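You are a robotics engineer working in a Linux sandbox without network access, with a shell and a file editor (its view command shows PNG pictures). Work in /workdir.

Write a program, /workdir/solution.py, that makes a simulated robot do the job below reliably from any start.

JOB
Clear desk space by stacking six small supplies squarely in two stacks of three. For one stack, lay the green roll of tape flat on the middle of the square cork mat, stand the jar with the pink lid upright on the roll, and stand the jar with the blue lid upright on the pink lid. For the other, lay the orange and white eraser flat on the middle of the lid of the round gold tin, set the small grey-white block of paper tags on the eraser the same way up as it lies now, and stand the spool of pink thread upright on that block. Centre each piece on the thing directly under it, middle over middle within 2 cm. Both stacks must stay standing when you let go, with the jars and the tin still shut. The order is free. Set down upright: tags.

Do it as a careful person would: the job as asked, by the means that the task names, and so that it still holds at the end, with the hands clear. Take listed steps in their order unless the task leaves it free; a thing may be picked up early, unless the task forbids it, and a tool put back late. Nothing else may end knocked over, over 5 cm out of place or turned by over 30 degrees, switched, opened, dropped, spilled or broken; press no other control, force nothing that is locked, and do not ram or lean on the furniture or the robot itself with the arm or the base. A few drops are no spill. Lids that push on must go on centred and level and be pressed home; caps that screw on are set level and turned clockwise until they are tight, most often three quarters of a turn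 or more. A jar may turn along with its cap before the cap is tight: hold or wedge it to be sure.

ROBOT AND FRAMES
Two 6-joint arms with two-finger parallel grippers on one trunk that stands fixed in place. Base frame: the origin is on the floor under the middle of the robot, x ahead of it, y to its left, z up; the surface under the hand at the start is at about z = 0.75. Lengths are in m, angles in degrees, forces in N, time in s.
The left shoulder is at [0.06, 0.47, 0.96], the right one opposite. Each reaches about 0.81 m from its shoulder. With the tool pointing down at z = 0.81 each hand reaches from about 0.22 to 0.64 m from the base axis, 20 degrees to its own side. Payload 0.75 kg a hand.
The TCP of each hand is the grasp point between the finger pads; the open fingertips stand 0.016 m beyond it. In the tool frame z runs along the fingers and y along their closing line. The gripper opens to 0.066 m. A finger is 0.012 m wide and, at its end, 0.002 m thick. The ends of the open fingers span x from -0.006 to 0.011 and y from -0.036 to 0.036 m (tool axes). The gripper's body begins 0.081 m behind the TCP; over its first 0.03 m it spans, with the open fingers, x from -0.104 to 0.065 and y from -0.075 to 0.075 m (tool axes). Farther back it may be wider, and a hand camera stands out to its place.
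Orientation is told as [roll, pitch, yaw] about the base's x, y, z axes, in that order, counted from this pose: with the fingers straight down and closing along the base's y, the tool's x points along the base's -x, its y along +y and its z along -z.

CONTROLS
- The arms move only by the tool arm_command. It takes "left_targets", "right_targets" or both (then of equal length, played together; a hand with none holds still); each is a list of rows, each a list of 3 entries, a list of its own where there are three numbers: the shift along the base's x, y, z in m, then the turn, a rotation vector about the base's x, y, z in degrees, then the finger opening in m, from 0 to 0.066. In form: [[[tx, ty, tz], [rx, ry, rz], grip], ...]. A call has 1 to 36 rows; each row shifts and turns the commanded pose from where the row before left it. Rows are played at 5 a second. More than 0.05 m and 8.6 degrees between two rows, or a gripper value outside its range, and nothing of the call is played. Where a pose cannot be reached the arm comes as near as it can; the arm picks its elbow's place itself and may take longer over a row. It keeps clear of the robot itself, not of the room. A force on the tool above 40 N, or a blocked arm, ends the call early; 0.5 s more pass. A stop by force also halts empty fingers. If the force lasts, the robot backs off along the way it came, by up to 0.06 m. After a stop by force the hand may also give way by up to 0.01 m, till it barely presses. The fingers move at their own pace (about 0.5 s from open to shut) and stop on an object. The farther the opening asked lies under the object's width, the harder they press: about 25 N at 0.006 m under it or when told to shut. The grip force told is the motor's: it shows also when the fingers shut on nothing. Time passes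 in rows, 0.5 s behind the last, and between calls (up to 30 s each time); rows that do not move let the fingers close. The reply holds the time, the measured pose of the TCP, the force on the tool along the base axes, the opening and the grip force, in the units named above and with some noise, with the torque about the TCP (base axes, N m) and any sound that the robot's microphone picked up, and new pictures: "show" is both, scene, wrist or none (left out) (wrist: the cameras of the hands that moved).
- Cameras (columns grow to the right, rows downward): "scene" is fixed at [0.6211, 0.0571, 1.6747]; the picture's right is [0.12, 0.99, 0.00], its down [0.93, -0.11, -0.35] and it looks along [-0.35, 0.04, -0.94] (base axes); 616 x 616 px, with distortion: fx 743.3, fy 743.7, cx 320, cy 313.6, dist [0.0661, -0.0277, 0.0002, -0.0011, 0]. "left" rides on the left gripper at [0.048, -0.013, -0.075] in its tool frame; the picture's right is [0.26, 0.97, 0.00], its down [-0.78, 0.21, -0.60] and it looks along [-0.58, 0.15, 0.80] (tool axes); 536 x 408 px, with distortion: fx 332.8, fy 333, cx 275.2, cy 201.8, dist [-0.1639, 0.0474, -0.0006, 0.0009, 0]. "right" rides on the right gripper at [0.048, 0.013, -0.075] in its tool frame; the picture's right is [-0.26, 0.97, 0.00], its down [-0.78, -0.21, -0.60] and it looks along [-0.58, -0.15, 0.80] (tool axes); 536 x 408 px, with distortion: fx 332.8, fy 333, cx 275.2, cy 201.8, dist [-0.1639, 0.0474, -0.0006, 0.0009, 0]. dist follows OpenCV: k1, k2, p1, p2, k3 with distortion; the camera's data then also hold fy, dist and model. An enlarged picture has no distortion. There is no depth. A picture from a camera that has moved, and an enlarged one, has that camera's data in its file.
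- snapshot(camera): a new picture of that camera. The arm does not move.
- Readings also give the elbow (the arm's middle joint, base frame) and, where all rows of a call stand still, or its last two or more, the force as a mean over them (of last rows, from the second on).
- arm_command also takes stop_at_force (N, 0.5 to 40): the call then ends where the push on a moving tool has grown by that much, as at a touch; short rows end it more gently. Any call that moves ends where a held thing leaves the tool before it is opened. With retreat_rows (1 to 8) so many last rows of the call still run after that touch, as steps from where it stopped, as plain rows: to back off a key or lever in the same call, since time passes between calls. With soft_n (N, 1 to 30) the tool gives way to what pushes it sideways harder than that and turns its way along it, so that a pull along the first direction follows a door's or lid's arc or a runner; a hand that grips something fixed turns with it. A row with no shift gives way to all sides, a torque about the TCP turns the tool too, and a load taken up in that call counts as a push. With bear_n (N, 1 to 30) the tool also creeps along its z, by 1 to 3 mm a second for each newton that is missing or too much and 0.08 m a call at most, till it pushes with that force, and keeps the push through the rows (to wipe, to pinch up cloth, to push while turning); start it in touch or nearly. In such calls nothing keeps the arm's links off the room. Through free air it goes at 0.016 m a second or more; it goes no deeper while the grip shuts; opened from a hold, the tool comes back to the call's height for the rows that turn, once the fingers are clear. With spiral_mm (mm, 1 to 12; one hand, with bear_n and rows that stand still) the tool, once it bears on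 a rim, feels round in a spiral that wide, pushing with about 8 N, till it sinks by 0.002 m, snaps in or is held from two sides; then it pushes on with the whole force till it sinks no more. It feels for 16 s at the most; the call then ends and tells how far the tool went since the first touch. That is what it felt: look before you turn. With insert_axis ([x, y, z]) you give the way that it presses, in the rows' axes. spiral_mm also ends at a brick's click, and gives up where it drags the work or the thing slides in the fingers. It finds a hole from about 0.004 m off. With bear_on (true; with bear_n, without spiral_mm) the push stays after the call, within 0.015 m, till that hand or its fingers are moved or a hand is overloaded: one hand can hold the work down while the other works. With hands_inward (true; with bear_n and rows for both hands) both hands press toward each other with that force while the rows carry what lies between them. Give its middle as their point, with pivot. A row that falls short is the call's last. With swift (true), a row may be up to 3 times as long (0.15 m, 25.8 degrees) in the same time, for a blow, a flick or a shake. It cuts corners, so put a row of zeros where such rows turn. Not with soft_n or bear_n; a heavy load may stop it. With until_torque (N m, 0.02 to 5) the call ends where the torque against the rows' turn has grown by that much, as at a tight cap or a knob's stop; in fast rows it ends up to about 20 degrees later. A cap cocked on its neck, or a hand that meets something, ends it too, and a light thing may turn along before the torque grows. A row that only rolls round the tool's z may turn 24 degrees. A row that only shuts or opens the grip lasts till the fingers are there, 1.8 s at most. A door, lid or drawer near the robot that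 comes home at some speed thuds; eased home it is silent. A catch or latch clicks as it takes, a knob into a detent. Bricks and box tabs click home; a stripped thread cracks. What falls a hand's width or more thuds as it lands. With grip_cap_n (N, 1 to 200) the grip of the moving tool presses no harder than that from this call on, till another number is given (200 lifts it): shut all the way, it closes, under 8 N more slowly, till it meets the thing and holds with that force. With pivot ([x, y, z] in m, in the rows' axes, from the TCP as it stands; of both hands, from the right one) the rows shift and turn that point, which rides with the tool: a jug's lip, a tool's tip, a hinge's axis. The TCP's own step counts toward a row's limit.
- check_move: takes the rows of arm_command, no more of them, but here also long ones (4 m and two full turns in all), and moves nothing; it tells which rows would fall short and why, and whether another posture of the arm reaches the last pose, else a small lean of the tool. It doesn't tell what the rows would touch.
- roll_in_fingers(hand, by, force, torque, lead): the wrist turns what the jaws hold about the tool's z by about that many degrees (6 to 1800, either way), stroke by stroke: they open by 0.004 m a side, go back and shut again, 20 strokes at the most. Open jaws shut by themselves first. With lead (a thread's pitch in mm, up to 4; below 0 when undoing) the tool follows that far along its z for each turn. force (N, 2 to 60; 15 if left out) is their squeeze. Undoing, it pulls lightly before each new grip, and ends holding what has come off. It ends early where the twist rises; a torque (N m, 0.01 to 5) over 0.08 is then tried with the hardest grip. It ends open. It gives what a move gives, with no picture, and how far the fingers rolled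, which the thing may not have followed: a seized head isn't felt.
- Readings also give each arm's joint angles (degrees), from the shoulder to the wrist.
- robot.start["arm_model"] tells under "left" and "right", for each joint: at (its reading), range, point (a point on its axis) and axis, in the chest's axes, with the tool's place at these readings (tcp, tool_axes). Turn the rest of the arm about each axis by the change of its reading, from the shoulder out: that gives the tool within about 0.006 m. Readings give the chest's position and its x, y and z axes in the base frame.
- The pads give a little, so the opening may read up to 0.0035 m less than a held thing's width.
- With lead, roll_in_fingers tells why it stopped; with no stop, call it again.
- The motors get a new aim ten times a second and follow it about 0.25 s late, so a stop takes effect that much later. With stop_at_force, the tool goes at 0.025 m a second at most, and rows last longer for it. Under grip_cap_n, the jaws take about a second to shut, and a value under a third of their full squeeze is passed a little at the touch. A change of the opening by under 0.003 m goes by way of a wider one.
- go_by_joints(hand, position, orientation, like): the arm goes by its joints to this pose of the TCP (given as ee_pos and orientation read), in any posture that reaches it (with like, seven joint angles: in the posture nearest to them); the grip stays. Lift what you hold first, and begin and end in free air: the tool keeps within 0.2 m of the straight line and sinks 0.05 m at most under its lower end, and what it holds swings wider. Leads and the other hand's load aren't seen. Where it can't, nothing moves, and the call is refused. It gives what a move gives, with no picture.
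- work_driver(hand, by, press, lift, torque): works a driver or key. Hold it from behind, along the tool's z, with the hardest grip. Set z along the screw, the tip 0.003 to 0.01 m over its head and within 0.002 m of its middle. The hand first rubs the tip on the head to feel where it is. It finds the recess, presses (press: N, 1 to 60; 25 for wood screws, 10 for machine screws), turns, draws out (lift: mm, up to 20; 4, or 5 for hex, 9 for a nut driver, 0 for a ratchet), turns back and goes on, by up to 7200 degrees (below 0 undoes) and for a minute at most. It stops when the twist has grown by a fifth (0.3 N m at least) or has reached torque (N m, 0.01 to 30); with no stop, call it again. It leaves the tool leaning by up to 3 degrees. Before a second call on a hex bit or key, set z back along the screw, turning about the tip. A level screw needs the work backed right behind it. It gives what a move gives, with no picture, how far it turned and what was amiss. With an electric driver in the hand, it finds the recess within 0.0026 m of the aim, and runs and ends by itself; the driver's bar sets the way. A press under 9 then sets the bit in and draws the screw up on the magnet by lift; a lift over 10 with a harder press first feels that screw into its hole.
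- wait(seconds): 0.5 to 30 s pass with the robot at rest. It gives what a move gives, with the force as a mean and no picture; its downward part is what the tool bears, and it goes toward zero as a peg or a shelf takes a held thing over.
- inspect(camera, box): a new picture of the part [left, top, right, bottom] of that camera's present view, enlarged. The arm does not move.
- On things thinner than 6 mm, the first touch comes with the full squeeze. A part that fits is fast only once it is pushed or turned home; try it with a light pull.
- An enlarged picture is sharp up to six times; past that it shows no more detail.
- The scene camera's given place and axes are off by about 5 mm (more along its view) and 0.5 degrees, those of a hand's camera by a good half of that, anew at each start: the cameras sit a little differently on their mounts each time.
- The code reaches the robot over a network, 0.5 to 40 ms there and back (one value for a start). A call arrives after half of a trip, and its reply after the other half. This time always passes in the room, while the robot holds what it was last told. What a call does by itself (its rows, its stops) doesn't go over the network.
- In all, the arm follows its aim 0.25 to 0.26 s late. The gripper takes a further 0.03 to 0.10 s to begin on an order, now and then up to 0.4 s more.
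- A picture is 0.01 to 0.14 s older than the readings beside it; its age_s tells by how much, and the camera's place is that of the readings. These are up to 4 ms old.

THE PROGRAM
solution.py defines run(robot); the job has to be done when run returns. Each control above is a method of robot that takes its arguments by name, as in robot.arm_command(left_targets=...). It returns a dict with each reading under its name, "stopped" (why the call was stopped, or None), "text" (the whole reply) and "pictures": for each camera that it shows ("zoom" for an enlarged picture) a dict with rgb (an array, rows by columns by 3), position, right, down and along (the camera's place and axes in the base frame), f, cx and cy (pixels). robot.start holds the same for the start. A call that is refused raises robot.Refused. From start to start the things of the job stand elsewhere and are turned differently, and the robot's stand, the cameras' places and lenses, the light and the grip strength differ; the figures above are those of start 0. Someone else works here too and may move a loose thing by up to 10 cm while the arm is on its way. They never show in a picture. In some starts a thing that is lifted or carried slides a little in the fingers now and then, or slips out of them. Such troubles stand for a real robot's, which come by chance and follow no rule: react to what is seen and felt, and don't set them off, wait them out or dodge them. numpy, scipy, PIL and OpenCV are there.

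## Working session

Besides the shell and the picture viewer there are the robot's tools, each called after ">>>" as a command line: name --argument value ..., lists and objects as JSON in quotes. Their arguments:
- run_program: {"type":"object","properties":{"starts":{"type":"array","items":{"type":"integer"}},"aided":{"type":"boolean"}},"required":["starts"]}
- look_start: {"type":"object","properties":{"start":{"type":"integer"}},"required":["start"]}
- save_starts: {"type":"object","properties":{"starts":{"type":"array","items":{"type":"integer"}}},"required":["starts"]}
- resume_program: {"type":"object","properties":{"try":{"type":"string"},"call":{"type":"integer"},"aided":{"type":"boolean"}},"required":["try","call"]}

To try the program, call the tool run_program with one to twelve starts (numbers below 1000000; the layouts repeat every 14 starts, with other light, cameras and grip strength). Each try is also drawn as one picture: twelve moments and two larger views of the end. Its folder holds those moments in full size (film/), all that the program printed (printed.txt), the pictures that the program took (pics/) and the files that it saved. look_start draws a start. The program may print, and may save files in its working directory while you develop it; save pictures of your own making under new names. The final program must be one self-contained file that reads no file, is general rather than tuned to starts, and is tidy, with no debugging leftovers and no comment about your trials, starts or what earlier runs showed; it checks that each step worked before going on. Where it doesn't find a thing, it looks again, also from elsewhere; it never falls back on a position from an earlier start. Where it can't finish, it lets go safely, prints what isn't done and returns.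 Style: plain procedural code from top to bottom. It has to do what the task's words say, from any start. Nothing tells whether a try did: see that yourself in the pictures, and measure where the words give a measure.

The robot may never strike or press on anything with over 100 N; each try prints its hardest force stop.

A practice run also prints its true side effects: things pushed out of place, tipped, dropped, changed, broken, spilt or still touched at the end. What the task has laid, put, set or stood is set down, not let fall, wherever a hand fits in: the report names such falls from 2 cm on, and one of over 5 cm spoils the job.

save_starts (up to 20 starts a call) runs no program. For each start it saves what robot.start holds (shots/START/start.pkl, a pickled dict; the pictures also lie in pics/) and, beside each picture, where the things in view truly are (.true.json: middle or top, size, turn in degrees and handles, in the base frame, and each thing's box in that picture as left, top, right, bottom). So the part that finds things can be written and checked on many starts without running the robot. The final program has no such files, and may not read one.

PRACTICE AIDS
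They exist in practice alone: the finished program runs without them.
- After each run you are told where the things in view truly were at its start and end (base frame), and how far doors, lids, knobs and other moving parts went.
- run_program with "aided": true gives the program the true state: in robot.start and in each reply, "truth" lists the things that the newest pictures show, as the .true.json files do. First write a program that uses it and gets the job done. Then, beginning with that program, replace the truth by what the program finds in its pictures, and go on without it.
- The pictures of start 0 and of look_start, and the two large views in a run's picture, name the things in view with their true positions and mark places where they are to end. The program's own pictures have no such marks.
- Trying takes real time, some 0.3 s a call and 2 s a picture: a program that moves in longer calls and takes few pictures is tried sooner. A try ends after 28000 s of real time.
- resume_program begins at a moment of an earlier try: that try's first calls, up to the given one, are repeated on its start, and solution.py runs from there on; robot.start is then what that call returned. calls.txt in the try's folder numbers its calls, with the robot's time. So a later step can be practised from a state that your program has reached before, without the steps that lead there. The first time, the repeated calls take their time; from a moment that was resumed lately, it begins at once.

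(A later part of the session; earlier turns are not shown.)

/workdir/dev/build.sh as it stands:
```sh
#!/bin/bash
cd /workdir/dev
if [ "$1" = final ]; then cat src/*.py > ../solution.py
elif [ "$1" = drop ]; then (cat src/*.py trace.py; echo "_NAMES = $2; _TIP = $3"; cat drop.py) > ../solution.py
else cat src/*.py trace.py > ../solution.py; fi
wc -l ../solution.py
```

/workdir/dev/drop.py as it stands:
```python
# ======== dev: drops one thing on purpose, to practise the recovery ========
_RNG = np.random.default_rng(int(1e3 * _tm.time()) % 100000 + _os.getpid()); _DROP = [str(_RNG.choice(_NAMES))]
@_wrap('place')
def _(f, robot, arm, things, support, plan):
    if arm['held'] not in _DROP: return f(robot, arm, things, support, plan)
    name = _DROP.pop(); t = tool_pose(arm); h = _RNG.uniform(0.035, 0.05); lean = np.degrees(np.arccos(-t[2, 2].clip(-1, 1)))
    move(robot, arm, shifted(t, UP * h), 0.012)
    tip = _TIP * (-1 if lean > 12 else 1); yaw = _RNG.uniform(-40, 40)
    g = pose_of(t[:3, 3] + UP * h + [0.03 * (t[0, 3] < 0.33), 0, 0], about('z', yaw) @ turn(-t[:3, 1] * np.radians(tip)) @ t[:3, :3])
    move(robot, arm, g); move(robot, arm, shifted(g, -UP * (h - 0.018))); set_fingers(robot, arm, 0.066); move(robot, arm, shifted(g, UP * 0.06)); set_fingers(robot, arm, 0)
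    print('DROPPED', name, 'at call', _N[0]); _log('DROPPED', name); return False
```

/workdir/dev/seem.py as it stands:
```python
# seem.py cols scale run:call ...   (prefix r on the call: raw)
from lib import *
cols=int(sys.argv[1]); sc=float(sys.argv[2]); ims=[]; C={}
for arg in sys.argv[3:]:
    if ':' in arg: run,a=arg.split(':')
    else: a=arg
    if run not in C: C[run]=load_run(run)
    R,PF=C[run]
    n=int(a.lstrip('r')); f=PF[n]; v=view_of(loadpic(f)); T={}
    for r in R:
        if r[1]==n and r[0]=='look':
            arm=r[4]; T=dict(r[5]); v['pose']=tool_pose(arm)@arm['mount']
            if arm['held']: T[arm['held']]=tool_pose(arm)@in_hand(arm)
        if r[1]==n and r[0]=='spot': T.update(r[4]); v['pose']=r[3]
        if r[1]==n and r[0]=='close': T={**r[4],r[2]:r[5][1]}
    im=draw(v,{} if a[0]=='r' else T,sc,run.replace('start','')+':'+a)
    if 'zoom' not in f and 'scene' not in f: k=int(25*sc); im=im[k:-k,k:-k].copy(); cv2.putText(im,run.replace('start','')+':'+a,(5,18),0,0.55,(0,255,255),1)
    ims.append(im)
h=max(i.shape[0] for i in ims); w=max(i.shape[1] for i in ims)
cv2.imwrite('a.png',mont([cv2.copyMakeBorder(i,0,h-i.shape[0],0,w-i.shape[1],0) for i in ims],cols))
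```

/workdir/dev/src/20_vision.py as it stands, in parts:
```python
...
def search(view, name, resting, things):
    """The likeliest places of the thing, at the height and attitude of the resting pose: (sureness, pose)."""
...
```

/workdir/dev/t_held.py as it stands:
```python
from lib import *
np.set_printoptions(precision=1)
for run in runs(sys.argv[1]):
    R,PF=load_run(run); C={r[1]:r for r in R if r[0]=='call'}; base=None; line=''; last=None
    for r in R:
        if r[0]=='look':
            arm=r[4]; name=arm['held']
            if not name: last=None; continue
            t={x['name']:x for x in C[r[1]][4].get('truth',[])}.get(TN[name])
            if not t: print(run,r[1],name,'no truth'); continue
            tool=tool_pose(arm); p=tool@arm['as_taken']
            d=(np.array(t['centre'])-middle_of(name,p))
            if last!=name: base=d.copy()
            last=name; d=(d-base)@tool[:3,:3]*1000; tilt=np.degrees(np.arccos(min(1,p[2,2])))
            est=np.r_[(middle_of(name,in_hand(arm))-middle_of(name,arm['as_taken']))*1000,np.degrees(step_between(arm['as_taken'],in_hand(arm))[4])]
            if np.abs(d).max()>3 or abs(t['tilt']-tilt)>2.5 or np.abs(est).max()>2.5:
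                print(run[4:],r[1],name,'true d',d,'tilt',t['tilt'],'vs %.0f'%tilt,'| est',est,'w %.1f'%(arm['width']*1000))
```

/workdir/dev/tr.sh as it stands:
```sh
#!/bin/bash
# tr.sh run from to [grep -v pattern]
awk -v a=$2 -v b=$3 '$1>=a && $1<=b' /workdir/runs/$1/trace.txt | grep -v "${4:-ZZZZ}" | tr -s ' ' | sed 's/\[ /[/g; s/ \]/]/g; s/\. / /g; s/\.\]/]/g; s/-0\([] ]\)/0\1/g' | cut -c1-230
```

```bash
cd /workdir/dev && ./tr.sh 013_start1 221 556 ' mv \|fingers\|LOOK\|spot' | cut -c1-150 | head -90; cat t_truth.py; python3 t_truth.py 013_start6 190 248 spool | cut -c1-200 | head; python3 t_truth.py 013_start1 221 556 'ring light' | grep -v key | cut -c1-200 | head
```

```text
221 312.7 DROPPED spool
221 312.7 TRANSFER spool FAILED 
221 312.7 SURVEY
225 318.2 close_up blue jar 0.12 [442.2 230 854][0 0 -15.9]
226 318.2 close_up pink jar 0.91 [453.5 218.4 774.5][0 0 42.6]
227 318.2 close_up mat 0.94 [452.8 220.9 750][0 0 0.6]
228 318.2 close_up tags 0.98 [447.4 -82.6 795.5][0 0 60.4]
229 318.2 close_up tin 0.83 [446.1 -81.5 750][0 0 0.2]
230 318.2 close_up blue jar 0.73 [494.8 213.5 774][16.7 90 0]
231 318.2 close_up blue jar 0.78 [494.8 213.2 774][16.2 90 0]
232 318.2 close_up blue jar 0.70 [493.4 214.3 779.5][16.4 90 0]
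233 318.2 close_up blue jar 0.67 [493.6 214.8 779.5][17 90 0]
234 318.2 close_up spool 0.27 [579.2 199.7 750][0 0 0]
235 318.2 close_up spool 0.67 [361.9 225.2 764][174.1 90 0]
240 355.6 SURVEY missing []
240 355.6 TRANSFER blue jar
242 355.6 plan blue jar left [531.9 202.5 784.7][0 0 -16.2] [289.5 61.7 784.7][0 0 -60] 0.066
252 387.9 pick ok
269 411.1 lower_to_touch FAILED
269 411.1 place FAILED
282 426.2 lower_to_touch ok
286 430.9 TRANSFER blue jar FAILED [41.3 -5.2 -0.5]
286 430.9 SURVEY
290 438.0 close_up blue jar 0.68 [500.3 208.9 774][14.2 90 0]
291 438.0 close_up pink jar 0.89 [451.8 216.8 774.5][0 0 42.6]
292 438.0 close_up mat 0.98 [452.5 220.8 750][0 0 0.5]
293 438.0 close_up spool 0.56 [319.2 220.6 764][-173.9 -90 0]
294 438.0 close_up tags 0.39 [439.9 -78.5 795.5][0 0 59.2]
295 438.0 close_up eraser 0.96 [447.4 -83.2 783.5][0 0 -120]
296 438.0 close_up tin 0.79 [446 -81.6 750][0 0 0.2]
297 438.0 close_up tags 0.98 [348.2 -55.7 750][0 0 67.9]
298 438.0 close_up spool 0.64 [361.9 225.2 764][173.9 90 0]
303 460.9 SURVEY missing []
313 488.4 TRANSFER blue jar
315 488.4 plan blue jar left [535.4 200.6 784.7][0 0 -12.8] [290.9 383.1 784.7][0 0 -30] 0.066
325 515.8 pick ok
344 545.9 lower_to_touch ok
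350 552.1 place ok
350 552.1 TRANSFER blue jar ok [-197.1 185.8 -0.5]
350 552.1 TRANSFER blue jar
352 552.1 plan blue jar left [297.8 378.9 780.7][0.1 35 -28.1] [401.1 23.3 797][0 -55 15] 0.066
362 576.8 pick ok
375 597.0 lower_to_touch ok
381 603.4 place ok
381 603.4 TRANSFER blue jar ok [-45.1 -190.8 -24.5]
381 603.4 TRANSFER blue jar
383 603.4 plan blue jar left [405.5 26 801.9][0 -30 -29.8] [451.2 217.5 905.9][0 -30 -45] 0.066
393 618.2 pick ok
405 636.0 lower_to_touch ok
411 642.8 place ok
411 642.8 TRANSFER blue jar ok [0.4 -1.1 79.5]
411 642.8 TRANSFER tags
414 648.1 plan tags right [348 -56.9 776][0 -20 68.5] [444.7 -81.2 821.5][0 -20 60.4] 0.041999999999999996
424 665.5 pick ok
438 680.9 lower_to_touch ok
444 686.7 place ok
444 686.7 TRANSFER tags ok [-1.1 1.2 12]
444 686.7 TRANSFER spool
448 706.5 plan spool left [339.1 223.1 775.3][0 -20 5.6] [287.5 106.5 775.3][0 -20 -90] 0.044
460 723.8 pick ok
473 740.7 lower_to_touch ok
479 746.9 place ok
479 746.9 TRANSFER spool ok [-158 206.8 -31.5]
479 746.9 TRANSFER spool
481 746.9 plan spool left [287.6 92.4 770.7][-0.2 35 -90.2] [361.1 23.3 784][0 -55 15] 0.044
493 777.1 pick ok
505 796.6 lower_to_touch ok
511 802.6 place ok
511 802.6 TRANSFER spool ok [-79.7 105.4 -45.5]
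511 802.6 TRANSFER spool
515 811.3 plan spool right [365.8 23.8 789][0 -20 60.4] [445.5 -81.6 858.5][0 -20 60] 0.044
525 830.3 pick ok
541 848.4 lower_to_touch ok
547 854.2 place ok
547 854.2 TRANSFER spool ok [1.3 -0.3 24]
547 854.2 SURVEY
551 861.7 close_up blue jar 0.88 [457.5 213.5 854][0 0 2]
552 861.7 close_up mat 1.00 [452.7 220.8 750][0 0 0.6]
553 861.7 close_up spool 0.82 [448.3 -81.6 819.5][0 0 -167.1]
554 861.7 close_up tin 0.57 [446 -81.2 750][0 0 0.2]
555 861.7 close_up tin 0.61 [445.9 -81.2 750][0 0 0]
555 861.7 SURVEY missing []
from lib import *
R,PF=load_run(sys.argv[1]); a,b=int(sys.argv[2]),int(sys.argv[3])
for r in R:
    if r[0]=='call' and a<=r[1]<=b and r[1] in PF:
        print(r[1],' | '.join('%s %s y%s t%s'%(t['name'][:10],t.get('centre'),t['yaw'],t.get('tilt')) for t in r[4].get('truth',[]) if any(k in t['name'] for k in sys.argv[4:])))
190 thread spo [0.318, 0.093, 0.772] y4.0 t0
199 thread spo [0.317, 0.088, 0.771] y-16.0 t180
200 thread spo [0.317, 0.088, 0.771] y-16.0 t180
201 thread spo [0.317, 0.088, 0.771] y-16.0 t180
202 thread spo [0.317, 0.088, 0.771] y-16.0 t180
203 thread spo [0.317, 0.088, 0.771] y-16.0 t180
204 thread spo [0.317, 0.088, 0.771] y-16.0 t180
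209 thread spo [0.317, 0.088, 0.771] y-16.0 t180
212 thread spo [0.317, 0.088, 0.771] y-16.0 t180
216 thread spo [0.317, 0.088, 0.771] y-16.0 t180
224 
225 
226 
227 
228 
229 
230 
231 
232 
233 Traceback (most recent call last):
  File "/workdir/dev/t_truth.py", line 5, in <module>
    print(r[1],' | '.join('%s %s y%s t%s'%(t['name'][:10],t.get('centre'),t['yaw'],t.get('tilt')) for t in r[4].get('truth',[]) if any(k in t['name'] for k in sys.argv[4:])))
               ~~~~~~~~~~^^^^^^^^^^^^^^^^^^^^^^^^^^^^^^^^^^^^^^^^^^^^^^^^^^^^^^^^^^^^^^^^^^^^^^^^^^^^^^^^^^^^^^^^^^^^^^^^^^^^^^^^^^^^^^^^^^^^^^^^^^^^^^^^^^^^^^^^^^^^^^^^^^^^
  File "/workdir/dev/t_truth.py", line 5, in <genexpr>
    print(r[1],' | '.join('%s %s y%s t%s'%(t['name'][:10],t.get('centre'),t['yaw'],t.get('tilt')) for t in r[4].get('truth',[]) if any(k in t['name'] for k in sys.argv[4:])))
                                                                          ~^^^^^^^
KeyError: 'yaw'
```

```bash
cd /workdir/dev && sed -i "s/t\['yaw'\]/t.get('yaw')/" t_truth.py; python3 t_truth.py 013_start1 195 225 'bugle bead jar lid' | grep bugle| cut -c1-200; ./tr.sh 013_start1 214 221 | cut -c1-150; ./build.sh
```

```text
201 bugle bead [0.44, 0.223, 0.918] y-109.0 t0
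208 bugle bead [0.44, 0.223, 0.918] y-109.0 t0
210 bugle bead [0.44, 0.223, 0.918] y-109.0 t0
213 bugle bead [0.44, 0.223, 0.918] y-109.0 t0
215 bugle bead [0.44, 0.223, 0.918] y-109.0 t0
214 302.0 fingers 0.0 -> 23.6 33.2 [300.4 220.1 788.2][0.2 -29.8 14.7]
215 302.7 spot spool True 0.68 0.71 [0.4 0.6 0][0 0 0]
215 302.7 pick ok
216 304.9 mv l [300.5 220.1 832.1][0.2 -29.9 14.6] miss [1.6 0.4 -0.5][0.3 -0.3 0] F [-1.0, 2.5, -10.7] 
217 307.7 mv l [330.5 220.1 832.1][0.2 15.1 12.2] miss [-0.5 0.8 0.2][0.3 -0.1 0.1] F [-12.8, 8.7, 0.2] 
218 308.6 mv l [330.5 220.1 806.2][0.2 15.1 12.2] miss [1.4 -0.2 0.6][-0.3 -0.3 0] F [3.4, -4.2, 6.1] 
219 310.1 fingers 66.0 -> 65.8 0.0 [331 220 805.6][-0.3 15 11.8]
220 311.6 mv l [330.5 220.1 892.1][0.2 15.1 12.2] miss [-0.4 1.8 -1.7][0.1 0.1 0.4] F [-1.3, 1.9, -10.2] 
221 312.7 fingers 0.0 -> 0.0 24.8 [330.1 221.8 892.2][0.6 15.1 12.7]
221 312.7 DROPPED spool
221 312.7 TRANSFER spool FAILED 
221 312.7 SURVEY
1522 ../solution.py
```

>>> run_program --starts '[20,21,22,23,24,25,26,27,28,29,30,31]' --aided true

```text
start 20: the program ran to its end; ended at 333 s after 218 calls; force stops 0; side effects: none; picture: runs/014_start20/film.png
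truly, at the start (base frame, m): insulating tape middle [0.313, 0.248, 0.759], turned -51.0 degrees; cork drying mat top [0.488, 0.175, 0.755], turned -90.0 degrees; pearl bead jar middle [0.507, 0.025, 0.788], turned -90.0 degrees; bugle bead jar middle [0.407, 0.025, 0.783], turned -90.0 degrees; pearl bead jar lid middle [0.507, 0.025, 0.823], turned -90.0 degrees; eraser middle [0.291, -0.01, 0.756], turned -90.0 degrees; candle tin lid middle [0.478, -0.125, 0.774], turned -90.0 degrees; price tag pad middle [0.409, -0.111, 0.762], turned -90.0 degrees; thread spool middle [0.318, 0.092, 0.771], turned 4.0 degrees; bugle bead jar lid middle [0.407, 0.025, 0.813], turned -90.0 degrees; gold candle tin middle [0.478, -0.125, 0.765], turned -90.0 degrees; ring light middle [0.641, 0.164, 0.955], turned -90.0 degrees; wide glue brush middle [0.615, -0.018, 0.756], turned -86.0 degrees; cork drying mat middle [0.488, 0.175, 0.753], turned -90.0 degrees; ring light key middle [0.617, 0.17, 0.772], slid to -0.0 (shut 0.0, open 0.002)
truly, at the end (base frame, m): insulating tape middle [0.49, 0.174, 0.765], turned -61.0 degrees; pearl bead jar middle [0.491, 0.173, 0.813], turned -60.0 degrees; bugle bead jar middle [0.49, 0.173, 0.888], turned -109.0 degrees; pearl bead jar lid middle [0.491, 0.173, 0.848], turned -60.0 degrees; eraser middle [0.479, -0.122, 0.79], turned -119.0 degrees; candle tin lid middle [0.478, -0.125, 0.774], turned -90.0 degrees; price tag pad middle [0.479, -0.121, 0.808], turned -118.0 degrees; thread spool middle [0.481, -0.12, 0.841], turned -12.0 degrees; bugle bead jar lid middle [0.49, 0.173, 0.918], turned -109.0 degrees
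truly, parts that move: ring light key slides from 0 (shut) to 2 (open) mm: -0 at the start, -0 to -0 on the way, -0 at the end
The stack on the mat stands.
The stack on the tin stands.
calls 218 cpu 93

start 21: the program ran to its end; ended at 333 s after 222 calls; force stops 0; side effects: none; picture: runs/014_start21/film.png
truly, at the start (base frame, m): insulating tape middle [0.266, 0.306, 0.759], turned 124.0 degrees; cork drying mat top [0.408, 0.246, 0.755], turned 90.0 degrees; pearl bead jar middle [0.457, 0.075, 0.788], turned -90.0 degrees; bugle bead jar middle [0.357, 0.075, 0.783], turned -90.0 degrees; pearl bead jar lid middle [0.457, 0.075, 0.823], turned -90.0 degrees; eraser middle [0.237, 0.093, 0.756], turned -90.0 degrees; candle tin lid middle [0.428, -0.075, 0.774], turned -90.0 degrees; price tag pad middle [0.342, -0.228, 0.762], turned -90.0 degrees; thread spool middle [0.281, 0.207, 0.771], turned 71.0 degrees; gold candle tin middle [0.428, -0.075, 0.765], turned -90.0 degrees; bugle bead jar lid middle [0.357, 0.075, 0.813], turned -90.0 degrees; ring light middle [0.591, 0.214, 0.955], turned -90.0 degrees; cork drying mat middle [0.408, 0.246, 0.753], turned 90.0 degrees; wide glue brush middle [0.565, 0.032, 0.756], turned -86.0 degrees; ring light key middle [0.567, 0.22, 0.772], slid to -0.0 (shut 0.0, open 0.002); long dinner candle middle [0.576, -0.345, 0.761], turned -180.0 degrees
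truly, at the end (base frame, m): insulating tape middle [0.409, 0.247, 0.765], turned 122.0 degrees; pearl bead jar middle [0.411, 0.246, 0.813], turned -75.0 degrees; bugle bead jar middle [0.41, 0.246, 0.888], turned -75.0 degrees; pearl bead jar lid middle [0.411, 0.246, 0.848], turned -75.0 degrees; eraser middle [0.43, -0.073, 0.79], turned -119.0 degrees; candle tin lid middle [0.428, -0.075, 0.774], turned -90.0 degrees; price tag pad middle [0.431, -0.074, 0.808], turned -119.0 degrees; thread spool middle [0.43, -0.075, 0.841], turned -13.0 degrees; bugle bead jar lid middle [0.41, 0.246, 0.918], turned -75.0 degrees; cork drying mat middle [0.408, 0.246, 0.753], turned 90.0 degrees
truly, parts that move: ring light key slides from 0 (shut) to 2 (open) mm: -0 at the start, -0 to -0 on the way, -0 at the end
The stack on the mat stands.
The stack on the tin stands.
calls 222 cpu 90

start 22: the program ran to its end; ended at 333 s after 220 calls; force stops 0; side effects: none; picture: runs/014_start22/film.png
truly, at the start (base frame, m): insulating tape middle [0.342, 0.334, 0.759], turned 104.0 degrees; cork drying mat top [0.47, 0.168, 0.755], turned 1.0 degrees; pearl bead jar middle [0.507, 0.025, 0.788], turned -90.0 degrees; bugle bead jar middle [0.407, 0.025, 0.783], turned -90.0 degrees; pearl bead jar lid middle [0.507, 0.025, 0.823], turned -90.0 degrees; eraser middle [0.357, -0.199, 0.756], turned -90.0 degrees; candle tin lid middle [0.478, -0.125, 0.774], turned -90.0 degrees; price tag pad middle [0.388, -0.1, 0.762], turned -90.0 degrees; thread spool middle [0.308, 0.108, 0.771], turned -21.0 degrees; bugle bead jar lid middle [0.407, 0.025, 0.813], turned -90.0 degrees; gold candle tin middle [0.478, -0.125, 0.765], turned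 -90.0 degrees; ring light middle [0.641, 0.164, 0.955], turned -90.0 degrees; cork drying mat middle [0.47, 0.168, 0.753], turned 1.0 degrees; ring light key middle [0.617, 0.17, 0.772], slid to -0.0 (shut 0.0, open 0.002); wide glue brush middle [0.615, -0.018, 0.756], turned -86.0 degrees
truly, at the end (base frame, m): insulating tape middle [0.471, 0.166, 0.765], turned 88.0 degrees; pearl bead jar middle [0.471, 0.165, 0.813], turned -58.0 degrees; bugle bead jar middle [0.471, 0.164, 0.888], turned -90.0 degrees; pearl bead jar lid middle [0.471, 0.165, 0.848], turned -58.0 degrees; eraser middle [0.479, -0.125, 0.79], turned -120.0 degrees; candle tin lid middle [0.478, -0.125, 0.774], turned -90.0 degrees; price tag pad middle [0.479, -0.125, 0.808], turned -119.0 degrees; thread spool middle [0.478, -0.125, 0.841], turned -36.0 degrees; bugle bead jar lid middle [0.471, 0.164, 0.918], turned -90.0 degrees
truly, parts that move: ring light key slides from 0 (shut) to 2 (open) mm: -0 at the start, -0 to -0 on the way, -0 at the end
The stack on the mat stands.
The stack on the tin stands.
calls 220 cpu 93

start 23: the program ran to its end; ended at 328 s after 218 calls; force stops 0; side effects: none; picture: runs/014_start23/film.png
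truly, at the start (base frame, m): insulating tape middle [0.306, 0.189, 0.759], turned 17.0 degrees; cork drying mat top [0.438, 0.125, 0.755], turned -90.0 degrees; pearl bead jar middle [0.457, -0.025, 0.788], turned -90.0 degrees; bugle bead jar middle [0.357, -0.025, 0.783], turned -90.0 degrees; pearl bead jar lid middle [0.457, -0.025, 0.823], turned -90.0 degrees; eraser middle [0.282, -0.149, 0.756], turned -90.0 degrees; candle tin lid middle [0.427, -0.175, 0.774], turned -90.0 degrees; price tag pad middle [0.348, -0.263, 0.762], turned -90.0 degrees; thread spool middle [0.26, 0.053, 0.771], turned 19.0 degrees; bugle bead jar lid middle [0.357, -0.025, 0.813], turned -90.0 degrees; ring light middle [0.591, 0.114, 0.955], turned -90.0 degrees; gold candle tin middle [0.427, -0.175, 0.765], turned -90.0 degrees; cork drying mat middle [0.438, 0.125, 0.753], turned -90.0 degrees; ring light key middle [0.567, 0.12, 0.772], slid to -0.0 (shut 0.0, open 0.002); wide glue brush middle [0.565, -0.068, 0.756], turned -86.0 degrees
truly, at the end (base frame, m): insulating tape middle [0.44, 0.123, 0.765], turned 12.0 degrees; cork drying mat top [0.437, 0.125, 0.755], turned -90.0 degrees; pearl bead jar middle [0.438, 0.123, 0.813], turned -56.0 degrees; bugle bead jar middle [0.439, 0.12, 0.888], turned -79.0 degrees; pearl bead jar lid middle [0.438, 0.123, 0.848], turned -56.0 degrees; eraser middle [0.429, -0.176, 0.79], turned -120.0 degrees; candle tin lid middle [0.428, -0.175, 0.774], turned -90.0 degrees; price tag pad middle [0.43, -0.177, 0.808], turned -121.0 degrees; thread spool middle [0.429, -0.177, 0.841], turned -10.0 degrees; long dinner candle middle [0.576, -0.445, 0.761], turned 180.0 degrees; glued vase middle [0.639, 0.528, 0.802], turned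 -90.0 degrees
truly, parts that move: ring light key slides from 0 (shut) to 2 (open) mm: -0 at the start, -0 to -0 on the way, -0 at the end
The stack on the mat stands.
The stack on the tin stands.
calls 218 cpu 89

start 24: the program ran to its end; ended at 348 s after 244 calls; force stops 0; side effects: none; picture: runs/014_start24/film.png
truly, at the start (base frame, m): insulating tape middle [0.316, 0.202, 0.759], turned -145.0 degrees; cork drying mat top [0.463, 0.155, 0.755], turned 7.0 degrees; pearl bead jar middle [0.508, 0.025, 0.788], turned -90.0 degrees; bugle bead jar middle [0.408, 0.025, 0.783], turned -90.0 degrees; pearl bead jar lid middle [0.508, 0.025, 0.823], turned -90.0 degrees; eraser middle [0.29, -0.049, 0.756], turned -90.0 degrees; candle tin lid middle [0.477, -0.125, 0.774], turned -90.0 degrees; price tag pad middle [0.39, -0.076, 0.762], turned -90.0 degrees; thread spool middle [0.287, 0.081, 0.771], turned -167.0 degrees; gold candle tin middle [0.477, -0.125, 0.765], turned -90.0 degrees; bugle bead jar lid middle [0.408, 0.025, 0.813], turned -90.0 degrees; wide glue brush middle [0.615, -0.018, 0.756], turned -86.0 degrees; ring light middle [0.641, 0.164, 0.955], turned -90.0 degrees; cork drying mat middle [0.463, 0.155, 0.753], turned 7.0 degrees; long dinner candle middle [0.626, -0.395, 0.761], turned 180.0 degrees; short candle middle [0.661, -0.365, 0.761], turned 180.0 degrees
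truly, at the end (base frame, m): insulating tape middle [0.465, 0.153, 0.765], turned -146.0 degrees; pearl bead jar middle [0.466, 0.153, 0.813], turned -57.0 degrees; bugle bead jar middle [0.466, 0.154, 0.888], turned -106.0 degrees; pearl bead jar lid middle [0.466, 0.153, 0.848], turned -57.0 degrees; eraser middle [0.48, -0.124, 0.79], turned -115.0 degrees; candle tin lid middle [0.478, -0.125, 0.774], turned -90.0 degrees; price tag pad middle [0.479, -0.125, 0.808], turned -114.0 degrees; thread spool middle [0.478, -0.124, 0.841], turned 162.0 degrees; bugle bead jar lid middle [0.466, 0.154, 0.918], turned -106.0 degrees
truly, parts that move: ring light key slides from 0 (shut) to 2 (open) mm: -0 at the start, -0 to -0 on the way, -0 at the end
The stack on the mat stands.
The stack on the tin stands.
calls 244 cpu 96

start 25: the program ran to its end; ended at 353 s after 234 calls; force stops 0; side effects: none; picture: runs/014_start25/film.png
truly, at the start (base frame, m): insulating tape middle [0.335, 0.298, 0.759], turned 43.0 degrees; cork drying mat top [0.46, 0.158, 0.755], turned 95.0 degrees; pearl bead jar middle [0.508, 0.025, 0.788], turned -90.0 degrees; bugle bead jar middle [0.408, 0.025, 0.783], turned -90.0 degrees; pearl bead jar lid middle [0.508, 0.025, 0.823], turned -90.0 degrees; eraser middle [0.338, -0.159, 0.756], turned -90.0 degrees; candle tin lid middle [0.477, -0.125, 0.774], turned -90.0 degrees; price tag pad middle [0.29, -0.197, 0.762], turned -90.0 degrees; thread spool middle [0.324, 0.074, 0.771], turned -166.0 degrees; bugle bead jar lid middle [0.408, 0.025, 0.813], turned -90.0 degrees; gold candle tin middle [0.477, -0.125, 0.765], turned -90.0 degrees; cork drying mat middle [0.46, 0.158, 0.753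], turned 95.0 degrees; ring light middle [0.641, 0.164, 0.955], turned -90.0 degrees; wide glue brush middle [0.615, -0.018, 0.756], turned -86.0 degrees
truly, at the end (base frame, m): insulating tape middle [0.461, 0.158, 0.765], turned 38.0 degrees; pearl bead jar middle [0.461, 0.156, 0.813], turned -64.0 degrees; bugle bead jar middle [0.46, 0.157, 0.888], turned -90.0 degrees; pearl bead jar lid middle [0.461, 0.156, 0.848], turned -64.0 degrees; eraser middle [0.479, -0.124, 0.79], turned -119.0 degrees; candle tin lid middle [0.478, -0.125, 0.774], turned -90.0 degrees; price tag pad middle [0.48, -0.124, 0.808], turned -119.0 degrees; thread spool middle [0.48, -0.124, 0.841], turned 179.0 degrees; bugle bead jar lid middle [0.46, 0.157, 0.918], turned -90.0 degrees
truly, parts that move: ring light key slides from 0 (shut) to 2 (open) mm: -0 at the start, -0 to -0 on the way, -0 at the end
failed tape at call 31
The stack on the mat stands.
The stack on the tin stands.
calls 234 cpu 102

start 26: the program ran to its end; ended at 327 s after 222 calls; force stops 0; side effects: none; picture: runs/014_start26/film.png
truly, at the start (base frame, m): insulating tape middle [0.245, 0.146, 0.759], turned -89.0 degrees; cork drying mat top [0.438, 0.125, 0.755], turned -90.0 degrees; pearl bead jar middle [0.457, -0.025, 0.788], turned -90.0 degrees; bugle bead jar middle [0.357, -0.025, 0.783], turned -90.0 degrees; pearl bead jar lid middle [0.457, -0.025, 0.823], turned -90.0 degrees; eraser middle [0.346, -0.106, 0.756], turned -90.0 degrees; candle tin lid middle [0.428, -0.175, 0.774], turned -90.0 degrees; price tag pad middle [0.299, -0.209, 0.762], turned -90.0 degrees; thread spool middle [0.263, 0.007, 0.771], turned -102.0 degrees; bugle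 bead jar lid middle [0.357, -0.025, 0.813], turned -90.0 degrees; ring light middle [0.591, 0.114, 0.955], turned -90.0 degrees; cork drying mat middle [0.438, 0.125, 0.753], turned -90.0 degrees; ring light key middle [0.567, 0.12, 0.772], slid to -0.0 (shut 0.0, open 0.002); gold candle tin middle [0.428, -0.175, 0.765], turned -90.0 degrees; wide glue brush middle [0.565, -0.068, 0.756], turned -86.0 degrees; brush water cup middle [0.705, 0.112, 0.793], turned -90.0 degrees
truly, at the end (base frame, m): insulating tape middle [0.438, 0.124, 0.765], turned -143.0 degrees; pearl bead jar middle [0.439, 0.122, 0.813], turned -102.0 degrees; bugle bead jar middle [0.438, 0.122, 0.888], turned -74.0 degrees; pearl bead jar lid middle [0.439, 0.122, 0.848], turned -102.0 degrees; eraser middle [0.43, -0.175, 0.79], turned -115.0 degrees; candle tin lid middle [0.427, -0.175, 0.774], turned -90.0 degrees; price tag pad middle [0.429, -0.176, 0.808], turned -114.0 degrees; thread spool middle [0.429, -0.175, 0.841], turned -117.0 degrees; long dinner candle middle [0.576, -0.445, 0.761], turned -180.0 degrees
truly, parts that move: ring light key slides from 0 (shut) to 2 (open) mm: -0 at the start, -0 to -0 on the way, -0 at the end
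The stack on the mat stands.
The stack on the tin stands.
calls 222 cpu 90

start 27: the program ran to its end; ended at 382 s after 252 calls; force stops 0; side effects: none; picture: runs/014_start27/film.png
truly, at the start (base frame, m): insulating tape middle [0.404, 0.348, 0.759], turned 127.0 degrees; cork drying mat top [0.538, 0.175, 0.755], turned -90.0 degrees; pearl bead jar middle [0.558, 0.025, 0.788], turned -90.0 degrees; bugle bead jar middle [0.458, 0.025, 0.783], turned -90.0 degrees; pearl bead jar lid middle [0.558, 0.025, 0.823], turned -90.0 degrees; eraser middle [0.338, -0.139, 0.756], turned -90.0 degrees; candle tin lid middle [0.527, -0.125, 0.774], turned -90.0 degrees; price tag pad middle [0.415, -0.123, 0.762], turned -90.0 degrees; thread spool middle [0.428, 0.163, 0.771], turned -3.0 degrees; bugle bead jar lid middle [0.458, 0.025, 0.813], turned -90.0 degrees; cork drying mat middle [0.538, 0.175, 0.753], turned -90.0 degrees; ring light middle [0.691, 0.164, 0.955], turned -90.0 degrees; gold candle tin middle [0.527, -0.125, 0.765], turned -90.0 degrees; ring light key middle [0.667, 0.17, 0.772], slid to -0.0 (shut 0.0, open 0.002)
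truly, at the end (base frame, m): insulating tape middle [0.539, 0.174, 0.765], turned 110.0 degrees; pearl bead jar middle [0.539, 0.173, 0.813], turned -90.0 degrees; bugle bead jar middle [0.538, 0.173, 0.888], turned -90.0 degrees; pearl bead jar lid middle [0.539, 0.173, 0.848], turned -90.0 degrees; eraser middle [0.528, -0.126, 0.79], turned -120.0 degrees; candle tin lid middle [0.528, -0.125, 0.774], turned -90.0 degrees; price tag pad middle [0.528, -0.126, 0.808], turned -121.0 degrees; thread spool middle [0.528, -0.125, 0.841], turned -19.0 degrees
truly, parts that move: ring light key slides from 0 (shut) to 2 (open) mm: -0 at the start, -0 to -0 on the way, -0 at the end
The stack on the mat stands.
The stack on the tin stands.
calls 252 cpu 104

start 28: the program ran to its end; ended at 336 s after 220 calls; force stops 0; side effects: none; picture: runs/014_start28/film.png
truly, at the start (base frame, m): insulating tape middle [0.409, 0.301, 0.759], turned 84.0 degrees; cork drying mat top [0.47, 0.174, 0.755], turned 3.0 degrees; pearl bead jar middle [0.508, 0.025, 0.788], turned -90.0 degrees; bugle bead jar middle [0.408, 0.025, 0.783], turned -90.0 degrees; pearl bead jar lid middle [0.508, 0.025, 0.823], turned -90.0 degrees; eraser middle [0.287, -0.004, 0.756], turned -90.0 degrees; candle tin lid middle [0.477, -0.125, 0.774], turned -90.0 degrees; price tag pad middle [0.382, -0.091, 0.762], turned -90.0 degrees; thread spool middle [0.358, 0.172, 0.771], turned 178.0 degrees; bugle bead jar lid middle [0.408, 0.025, 0.813], turned -90.0 degrees; ring light middle [0.641, 0.164, 0.955], turned -90.0 degrees; gold candle tin middle [0.477, -0.125, 0.765], turned -90.0 degrees; cork drying mat middle [0.47, 0.174, 0.753], turned 3.0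 degrees; ring light key middle [0.617, 0.17, 0.772], slid to -0.0 (shut 0.0, open 0.002); wide glue brush middle [0.615, -0.018, 0.756], turned -86.0 degrees
truly, at the end (base frame, m): insulating tape middle [0.475, 0.173, 0.765], turned 88.0 degrees; pearl bead jar middle [0.475, 0.173, 0.813], turned -101.0 degrees; bugle bead jar middle [0.476, 0.172, 0.888], turned -57.0 degrees; pearl bead jar lid middle [0.475, 0.173, 0.848], turned -101.0 degrees; eraser middle [0.481, -0.123, 0.79], turned -114.0 degrees; candle tin lid middle [0.477, -0.125, 0.774], turned -90.0 degrees; price tag pad middle [0.481, -0.122, 0.808], turned -112.0 degrees; thread spool middle [0.48, -0.123, 0.841], turned 112.0 degrees; bugle bead jar lid middle [0.476, 0.172, 0.918], turned -57.0 degrees
truly, parts that move: ring light key slides from 0 (shut) to 2 (open) mm: -0 at the start, -0 to -0 on the way, -0 at the end
The stack on the mat stands.
The stack on the tin stands.
calls 220 cpu 95

start 29: the program ran to its end; ended at 343 s after 227 calls; force stops 0; side effects: none; picture: runs/014_start29/film.png
truly, at the start (base frame, m): insulating tape middle [0.287, 0.394, 0.759], turned -140.0 degrees; cork drying mat top [0.438, 0.225, 0.755], turned -90.0 degrees; pearl bead jar middle [0.458, 0.075, 0.788], turned -90.0 degrees; bugle bead jar middle [0.358, 0.075, 0.783], turned -90.0 degrees; pearl bead jar lid middle [0.458, 0.075, 0.823], turned -90.0 degrees; eraser middle [0.251, -0.08, 0.756], turned -90.0 degrees; candle tin lid middle [0.427, -0.075, 0.774], turned -90.0 degrees; price tag pad middle [0.322, -0.107, 0.762], turned -90.0 degrees; thread spool middle [0.29, 0.226, 0.771], turned 124.0 degrees; bugle bead jar lid middle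 [0.358, 0.075, 0.813], turned -90.0 degrees; gold candle tin middle [0.427, -0.075, 0.765], turned -90.0 degrees; ring light middle [0.591, 0.214, 0.955], turned -90.0 degrees; cork drying mat middle [0.438, 0.225, 0.753], turned -90.0 degrees; wide glue brush middle [0.565, 0.032, 0.756], turned -86.0 degrees; ring light key middle [0.567, 0.22, 0.772], slid to -0.0 (shut 0.0, open 0.002); bead bowl middle [0.68, 0.09, 0.773], turned -90.0 degrees
truly, at the end (base frame, m): insulating tape middle [0.439, 0.224, 0.765], turned -178.0 degrees; pearl bead jar middle [0.44, 0.224, 0.813], turned -88.0 degrees; bugle bead jar middle [0.44, 0.223, 0.888], turned -86.0 degrees; pearl bead jar lid middle [0.44, 0.224, 0.848], turned -88.0 degrees; eraser middle [0.429, -0.075, 0.79], turned -120.0 degrees; candle tin lid middle [0.428, -0.075, 0.774], turned -90.0 degrees; price tag pad middle [0.429, -0.074, 0.808], turned -121.0 degrees; thread spool middle [0.428, -0.072, 0.841], turned 175.0 degrees; bugle bead jar lid middle [0.44, 0.223, 0.918], turned -86.0 degrees; ring light middle [0.591, 0.214, 0.955], turned -90.0 degrees
truly, parts that move: ring light key slides from 0 (shut) to 2 (open) mm: -0 at the start, -0 to -0 on the way, -0 at the end
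The stack on the mat stands.
The stack on the tin stands.
calls 227 cpu 89

start 30: the program ran to its end; ended at 354 s after 260 calls; force stops 0; side effects: none; picture: runs/014_start30/film.png
truly, at the start (base frame, m): insulating tape middle [0.316, 0.166, 0.759], turned 178.0 degrees; cork drying mat top [0.438, 0.175, 0.755], turned -90.0 degrees; pearl bead jar middle [0.458, 0.025, 0.788], turned -90.0 degrees; bugle bead jar middle [0.358, 0.025, 0.783], turned -90.0 degrees; pearl bead jar lid middle [0.458, 0.025, 0.823], turned -90.0 degrees; eraser middle [0.236, 0.005, 0.756], turned -90.0 degrees; candle tin lid middle [0.427, -0.125, 0.774], turned -90.0 degrees; price tag pad middle [0.306, -0.238, 0.762], turned -90.0 degrees; thread spool middle [0.301, 0.018, 0.771], turned -35.0 degrees; bugle bead jar lid middle [0.358, 0.025, 0.813], turned -90.0 degrees; gold candle tin middle [0.427, -0.125, 0.765], turned -90.0 degrees; ring light middle [0.591, 0.164, 0.955], turned -90.0 degrees; cork drying mat middle [0.438, 0.175, 0.753], turned -90.0 degrees; wide glue brush middle [0.565, -0.018, 0.756], turned -86.0 degrees; ring light key middle [0.567, 0.17, 0.772], slid to -0.0 (shut 0.0, open 0.002); long dinner candle middle [0.576, -0.395, 0.761], turned 180.0 degrees
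truly, at the end (base frame, m): insulating tape middle [0.44, 0.173, 0.765], turned 151.0 degrees; pearl bead jar middle [0.442, 0.172, 0.813], turned -45.0 degrees; bugle bead jar middle [0.441, 0.174, 0.888], turned -120.0 degrees; pearl bead jar lid middle [0.442, 0.172, 0.848], turned -45.0 degrees; eraser middle [0.43, -0.124, 0.79], turned -135.0 degrees; candle tin lid middle [0.428, -0.125, 0.774], turned -90.0 degrees; price tag pad middle [0.43, -0.123, 0.808], turned -135.0 degrees; thread spool middle [0.43, -0.124, 0.841], turned -35.0 degrees; bugle bead jar lid middle [0.441, 0.174, 0.918], turned -120.0 degrees; long dinner candle middle [0.576, -0.395, 0.761], turned 180.0 degrees
truly, parts that move: ring light key slides from 0 (shut) to 2 (open) mm: -0 at the start, -0 to -0 on the way, -0 at the end
failed tape at call 30
The stack on the mat stands.
The stack on the tin stands.
calls 260 cpu 95

start 31: the program ran to its end; ended at 340 s after 228 calls; force stops 0; side effects: none; picture: runs/014_start31/film.png
truly, at the start (base frame, m): insulating tape middle [0.346, 0.395, 0.759], turned -50.0 degrees; cork drying mat top [0.438, 0.225, 0.755], turned -90.0 degrees; pearl bead jar middle [0.457, 0.075, 0.788], turned -90.0 degrees; bugle bead jar middle [0.357, 0.075, 0.783], turned -90.0 degrees; pearl bead jar lid middle [0.457, 0.075, 0.823], turned -90.0 degrees; eraser middle [0.362, -0.073, 0.756], turned -90.0 degrees; candle tin lid middle [0.428, -0.075, 0.774], turned -90.0 degrees; price tag pad middle [0.287, 0.019, 0.762], turned -90.0 degrees; thread spool middle [0.27, 0.08, 0.771], turned 81.0 degrees; bugle bead jar lid middle [0.357, 0.075, 0.813], turned -90.0 degrees; gold candle tin middle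 [0.428, -0.075, 0.765], turned -90.0 degrees; ring light middle [0.591, 0.214, 0.955], turned -90.0 degrees; wide glue brush middle [0.565, 0.032, 0.756], turned -86.0 degrees; cork drying mat middle [0.438, 0.225, 0.753], turned -90.0 degrees; ring light key middle [0.567, 0.22, 0.772], slid to -0.0 (shut 0.0, open 0.002); bead bowl middle [0.68, 0.09, 0.773], turned -90.0 degrees
truly, at the end (base frame, m): insulating tape middle [0.44, 0.224, 0.765], turned -94.0 degrees; pearl bead jar middle [0.439, 0.223, 0.813], turned -45.0 degrees; bugle bead jar middle [0.439, 0.223, 0.888], turned -89.0 degrees; pearl bead jar lid middle [0.439, 0.223, 0.848], turned -45.0 degrees; eraser middle [0.428, -0.075, 0.79], turned -60.0 degrees; candle tin lid middle [0.427, -0.075, 0.774], turned -90.0 degrees; price tag pad middle [0.428, -0.075, 0.808], turned -59.0 degrees; thread spool middle [0.429, -0.075, 0.841], turned 65.0 degrees; bugle bead jar lid middle [0.439, 0.223, 0.918], turned -89.0 degrees
truly, parts that move: ring light key slides from 0 (shut) to 2 (open) mm: -0 at the start, -0 to -0 on the way, -0 at the end
The stack on the mat stands.
The stack on the tin stands.
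calls 228 cpu 91
```

```bash
cd /workdir/dev && cat > margins.py <<'E'
import glob,re,sys
for d in sorted(glob.glob('/workdir/runs/'+sys.argv[1])):
    try: L=open(d+'/trace.txt',errors='ignore').read().split('\n')
    except Exception: continue
    out=[]
    for l in L:
        n=l.split()[0] if l.split() else ''
        m=re.search(r'spot (.*?) (True|False) ([\d.]+) ([\d.]+)',l)
        if m and (float(m[3])<0.58 or m[2]=='False'): out.append('%s spot %s %s %s/%s'%(n,m[1],m[2][0],m[3],m[4]))
        m=re.search(r'close_up (.*?) ([\d.]+) \[',l)
        if m and float(m[2])<(0.5 if m[1]=='tin' and int(n)>100 else 0.72): out.append('%s close %s %s'%(n,m[1],m[2]))
        if '!!' in l: out.append(n+' '+l[l.index('!!'):][:110])
        if 'FAILED' in l and 'TRANSFER' not in l or 'NONE' in l or 'STOPPED' in l: out.append(n+' '+re.sub(r'\s+',' ',l[10:])[:40])
        m=re.search(r'HELD \[(.*?)\]\[(.*?)\]',l)
        if m:
            a=[float(x) for x in (m[1]+' '+m[2]).split()]
            if max(map(abs,a))>3.6: out.append('%s slide %.0f,%.0f,%.0f'%(n,a[0],a[2],a[4]))
    print(d.split('/')[-1],'; '.join(out))
E
python3 margins.py '014*'; python3 t_held.py '014*' | tail -30 | cut -c1-220
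```

```text
014_start20 95 spot blue jar F 0.27/0.93; 216 close mat 0.68
014_start21 
014_start22 191 spot spool T 0.57/1.00
014_start23 
014_start24 
014_start25 12 close tags 0.61; 31 spot tape F 0.00/0.80; 31  pick FAILED; 37 close tape 0.00
014_start26 7 close mat 0.44; 8 close mat 0.37; 9 close mat 0.44; 10 close mat 0.35
014_start27 182  plan spool NONE
014_start28 173 !! REPLY None | right joints allow a turn about the tool's z of: [210.0, -130.0] / heard: pop; 174 !! REPLY None | right joints allow a turn about the tool's z of: [210.0, -130.0] / heard: snap
014_start29 
014_start30 30 spot tape F 0.00/0.81; 30  pick FAILED; 36 close tape 0.02
014_start31 
start20 196 spool true d [-3.2  1.2  0.5] tilt 0 vs 0 | est [0. 0. 0. 0.] w 23.8
start20 198 spool true d [-3.   1.6  0.3] tilt 1 vs 1 | est [0. 0. 0. 0.] w 23.8
start20 200 spool true d [-3.2  0.6  0.8] tilt 0 vs 0 | est [0. 0. 0. 0.] w 23.8
start22 39 tape true d [0.2 1.1 3. ] tilt 2 vs 0 | est [-0.1  0.   1.4  1.2] w 12.8
start22 43 tape true d [0.4 0.9 3. ] tilt 1 vs 1 | est [-0.1  0.   1.4  1.2] w 12.8
```

```bash
cd /workdir/dev && ./tr.sh 014_start28 165 181 | cut -c1-170; python3 t_truth.py 014_start28 165 182 tag eraser 'tin' | cut -c1-220; ./tr.sh 014_start26 5 24 ' mv ' | cut -c1-140; grep -l "heard" ../runs/01*/trace.txt | xargs grep -a -c heard; python3 seem.py 4 0.62 014_start20:95 216 014_start26:7 014_start25:12
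```

```text
165 267.8 mv r [486.4 -124.4 838.9][0 -9.8 67.8] miss [1.3 -2.2 0.1][0 0 -0.1] F [-17.0, -12.0, -0.1] 
166 268.5 LOOK r corr [-0.1 0.2 0.5][0 0.1 0] tin:0.79[0.3 0.2] eras:0.91[-0.1 -0.6] HELD [0 0 0][0 1.2 0] 1.1s
167 270.5 mv r [486.2 -125.3 825.9][0 -11 68.3] miss [0.7 0.7 1.5][0.1 -0.3 0.2] F [3.6, 3.4, 4.6] 
168 271.3 LOOK r corr [0.1 0 -0.1][-0.1 0.1 0] tin:0.82[-0.1 -0.1] eras:0.67[-0.1 0.3] HELD [0 0 0][0 1.2 0] 1.1s
169 273.2 mv r [486 -125 824.6][0 -11 68.4] miss [0.7 0.1 1][0.1 -0.2 0.1] F [2.6, 1.9, 4.5] 
170 273.9 mv r [486 -125 823.6][0 -11 68.4] miss [-0.3 -0.4 -2.4][-0.2 0.2 -0.2] F [-7.1, -5.9, 3.8] 
171 274.7 mv r [486 -125 819.2][0 -11 68.4] miss [-0.5 0.5 0.5][0 0.3 0.2] F [-7.1, -4.8, 5.0] 
172 275.4 mv r [486 -125 817.7][0 -11 68.4] miss [1.2 1.3 2.2][0.4 -0.2 -0.1] F [4.0, 4.0, 7.8] 
173 276.2 !! REPLY None | right joints allow a turn about the tool's z of: [210.0, -130.0] / heard: pop
173 276.2 mv r [486 -125 817.9][0 -11 68.4] miss [0.1 0 1.1][0 0 -0.1] F [3.0, 1.4, 5.3] 
174 277.0 !! REPLY None | right joints allow a turn about the tool's z of: [210.0, -130.0] / heard: snap
174 277.0 mv r [486 -125 817][0 -11 68.4] miss [0.1 0 2][0.1 -0.1 0] F [10.5, 8.8, 11.5] 
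175 277.7 mv r [486 -125 817][0 -11 68.4] miss [0.5 0.5 2.3][0.2 -0.2 0.2] F [-11.3, -9.0, 8.2] 
175 277.7 lower_to_touch ok
177 279.4 fingers 25.9 -> 25.8 0.0 [487 -124.5 819.4][-0.1 -11.4 68.7]
178 280.4 fingers 37.8 -> 37.7 0.0 [486.7 -124.2 819.5][0 -11.5 68.6]
179 282.0 mv r [486.5 -124.4 856.1][-0.1 -11.3 68.6] miss [0.4 -0.3 0.7][0.1 -0.1 0.2] F [-1.5, -1.1, -7.8] 
180 282.9 mv r [485.4 -128.4 876.4][-0.1 -11.4 68.8] miss [-0.8 0.6 2.3][0 -0.3 -0.1] F [3.5, 3.4, -7.2] 
181 283.7 LOOK r corr [0 -0.1 0.4][-0.1 0.2 -0.1] tin:0.95[-0.4 -0.3] eras:0.94[0.4 -0.2] tags:0.98[0.2 0.7] 0.7s
181 283.7 spot tags True 0.98 0.98 [-0.1 -0.1 0][0 0 0]
181 283.7 place ok
181 283.7 TRANSFER tags ok [0 0.5 12]
181 283.7 TRANSFER spool
166 insulating [0.475, 0.173, 0.765] y88.0 t0 | eraser [0.48, -0.123, 0.79] y-114.0 t0 | candle tin [0.477, -0.125, 0.774] y-90.0 t0 | price tag  [0.482, -0.125, 0.828] y-113.0 t1 | gold candl [0.477, -0.125, 0.765] y-90
168 insulating [0.475, 0.173, 0.765] y88.0 t0 | eraser [0.48, -0.123, 0.79] y-114.0 t0 | candle tin [0.477, -0.125, 0.774] y-90.0 t0 | price tag  [0.48, -0.123, 0.815] y-113.0 t1 | gold candl [0.477, -0.125, 0.765] y-90.
181 insulating [0.475, 0.173, 0.765] y88.0 t0 | eraser [0.48, -0.123, 0.79] y-114.0 t0 | candle tin [0.477, -0.125, 0.774] y-90.0 t0 | price tag  [0.48, -0.123, 0.808] y-112.0 t0 | gold candl [0.477, -0.125, 0.765] y-90.
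 6 12.1 close_up mat 0.72 [439.1 111.7 750][0 0 -0.3]
 7 12.1 close_up mat 0.44 [439.3 134.6 750][0 0 -0.4]
 8 12.1 close_up mat 0.37 [439 88.2 750][0 0 -0.3]
 9 12.1 close_up mat 0.44 [450.3 111.6 750][0 0 -0.4]
 10 12.1 close_up mat 0.35 [415.6 112 750][0 0 89.5]
 11 12.1 close_up tape 0.99 [247.1 133.2 750][0 0 -0.1]
 12 12.1 close_up pink jar 0.90 [457.7 -37.7 750][0 0 0]
 13 12.1 close_up blue jar 0.83 [358.1 -36.9 750][0 0 0]
 14 12.1 close_up tin 0.90 [427.4 -187.7 750][0 0 0.8]
 15 12.1 close_up eraser 1.00 [346.1 -118.5 750][0 0 -90.6]
 16 12.1 close_up tags 1.00 [298.6 -221.1 750][0 0 89.4]
 17 12.1 close_up spool 0.87 [264.1 -5.1 750][0 0 0]
 17 12.1 SURVEY missing []
 19 35.8 LOOK l corr [2.9 -15.2 2.8][1.8 -2.1 -1.7] mat:0.98[0.8 0.3] tape:0.98[-0.8 0.8] pink:0.87[0.7 -0.7] spoo:0.60[-0.6 -0.1] 0.6s
 21 40.0 LOOK l corr [0.6 1 -2][-0.8 -0.3 0.1] mat:0.97[-0.6 -0.3] tape:0.97[0.3 0.3] pink:0.86[-0.3 -0.3] blue:0.94[0 -0.7] tin:0.80[0.3 -0
 24 49.9 LOOK r corr [2.1 -7.2 3.2][-0.9 0 0.7] pink:0.96[-0.4 -0.6] tin:0.70[0.3 0.8] eras:0.81[0 -0.3] tags:0.93[-0.2 -0.2] spoo:0.40[0.1 
../runs/010_start15/trace.txt:2
../runs/010_start7/trace.txt:2
../runs/011_start2/trace.txt:2
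../runs/011_start3/trace.txt:1
../runs/012_start6/trace.txt:1
../runs/013_start6/trace.txt:1
../runs/014_start28/trace.txt:2
```

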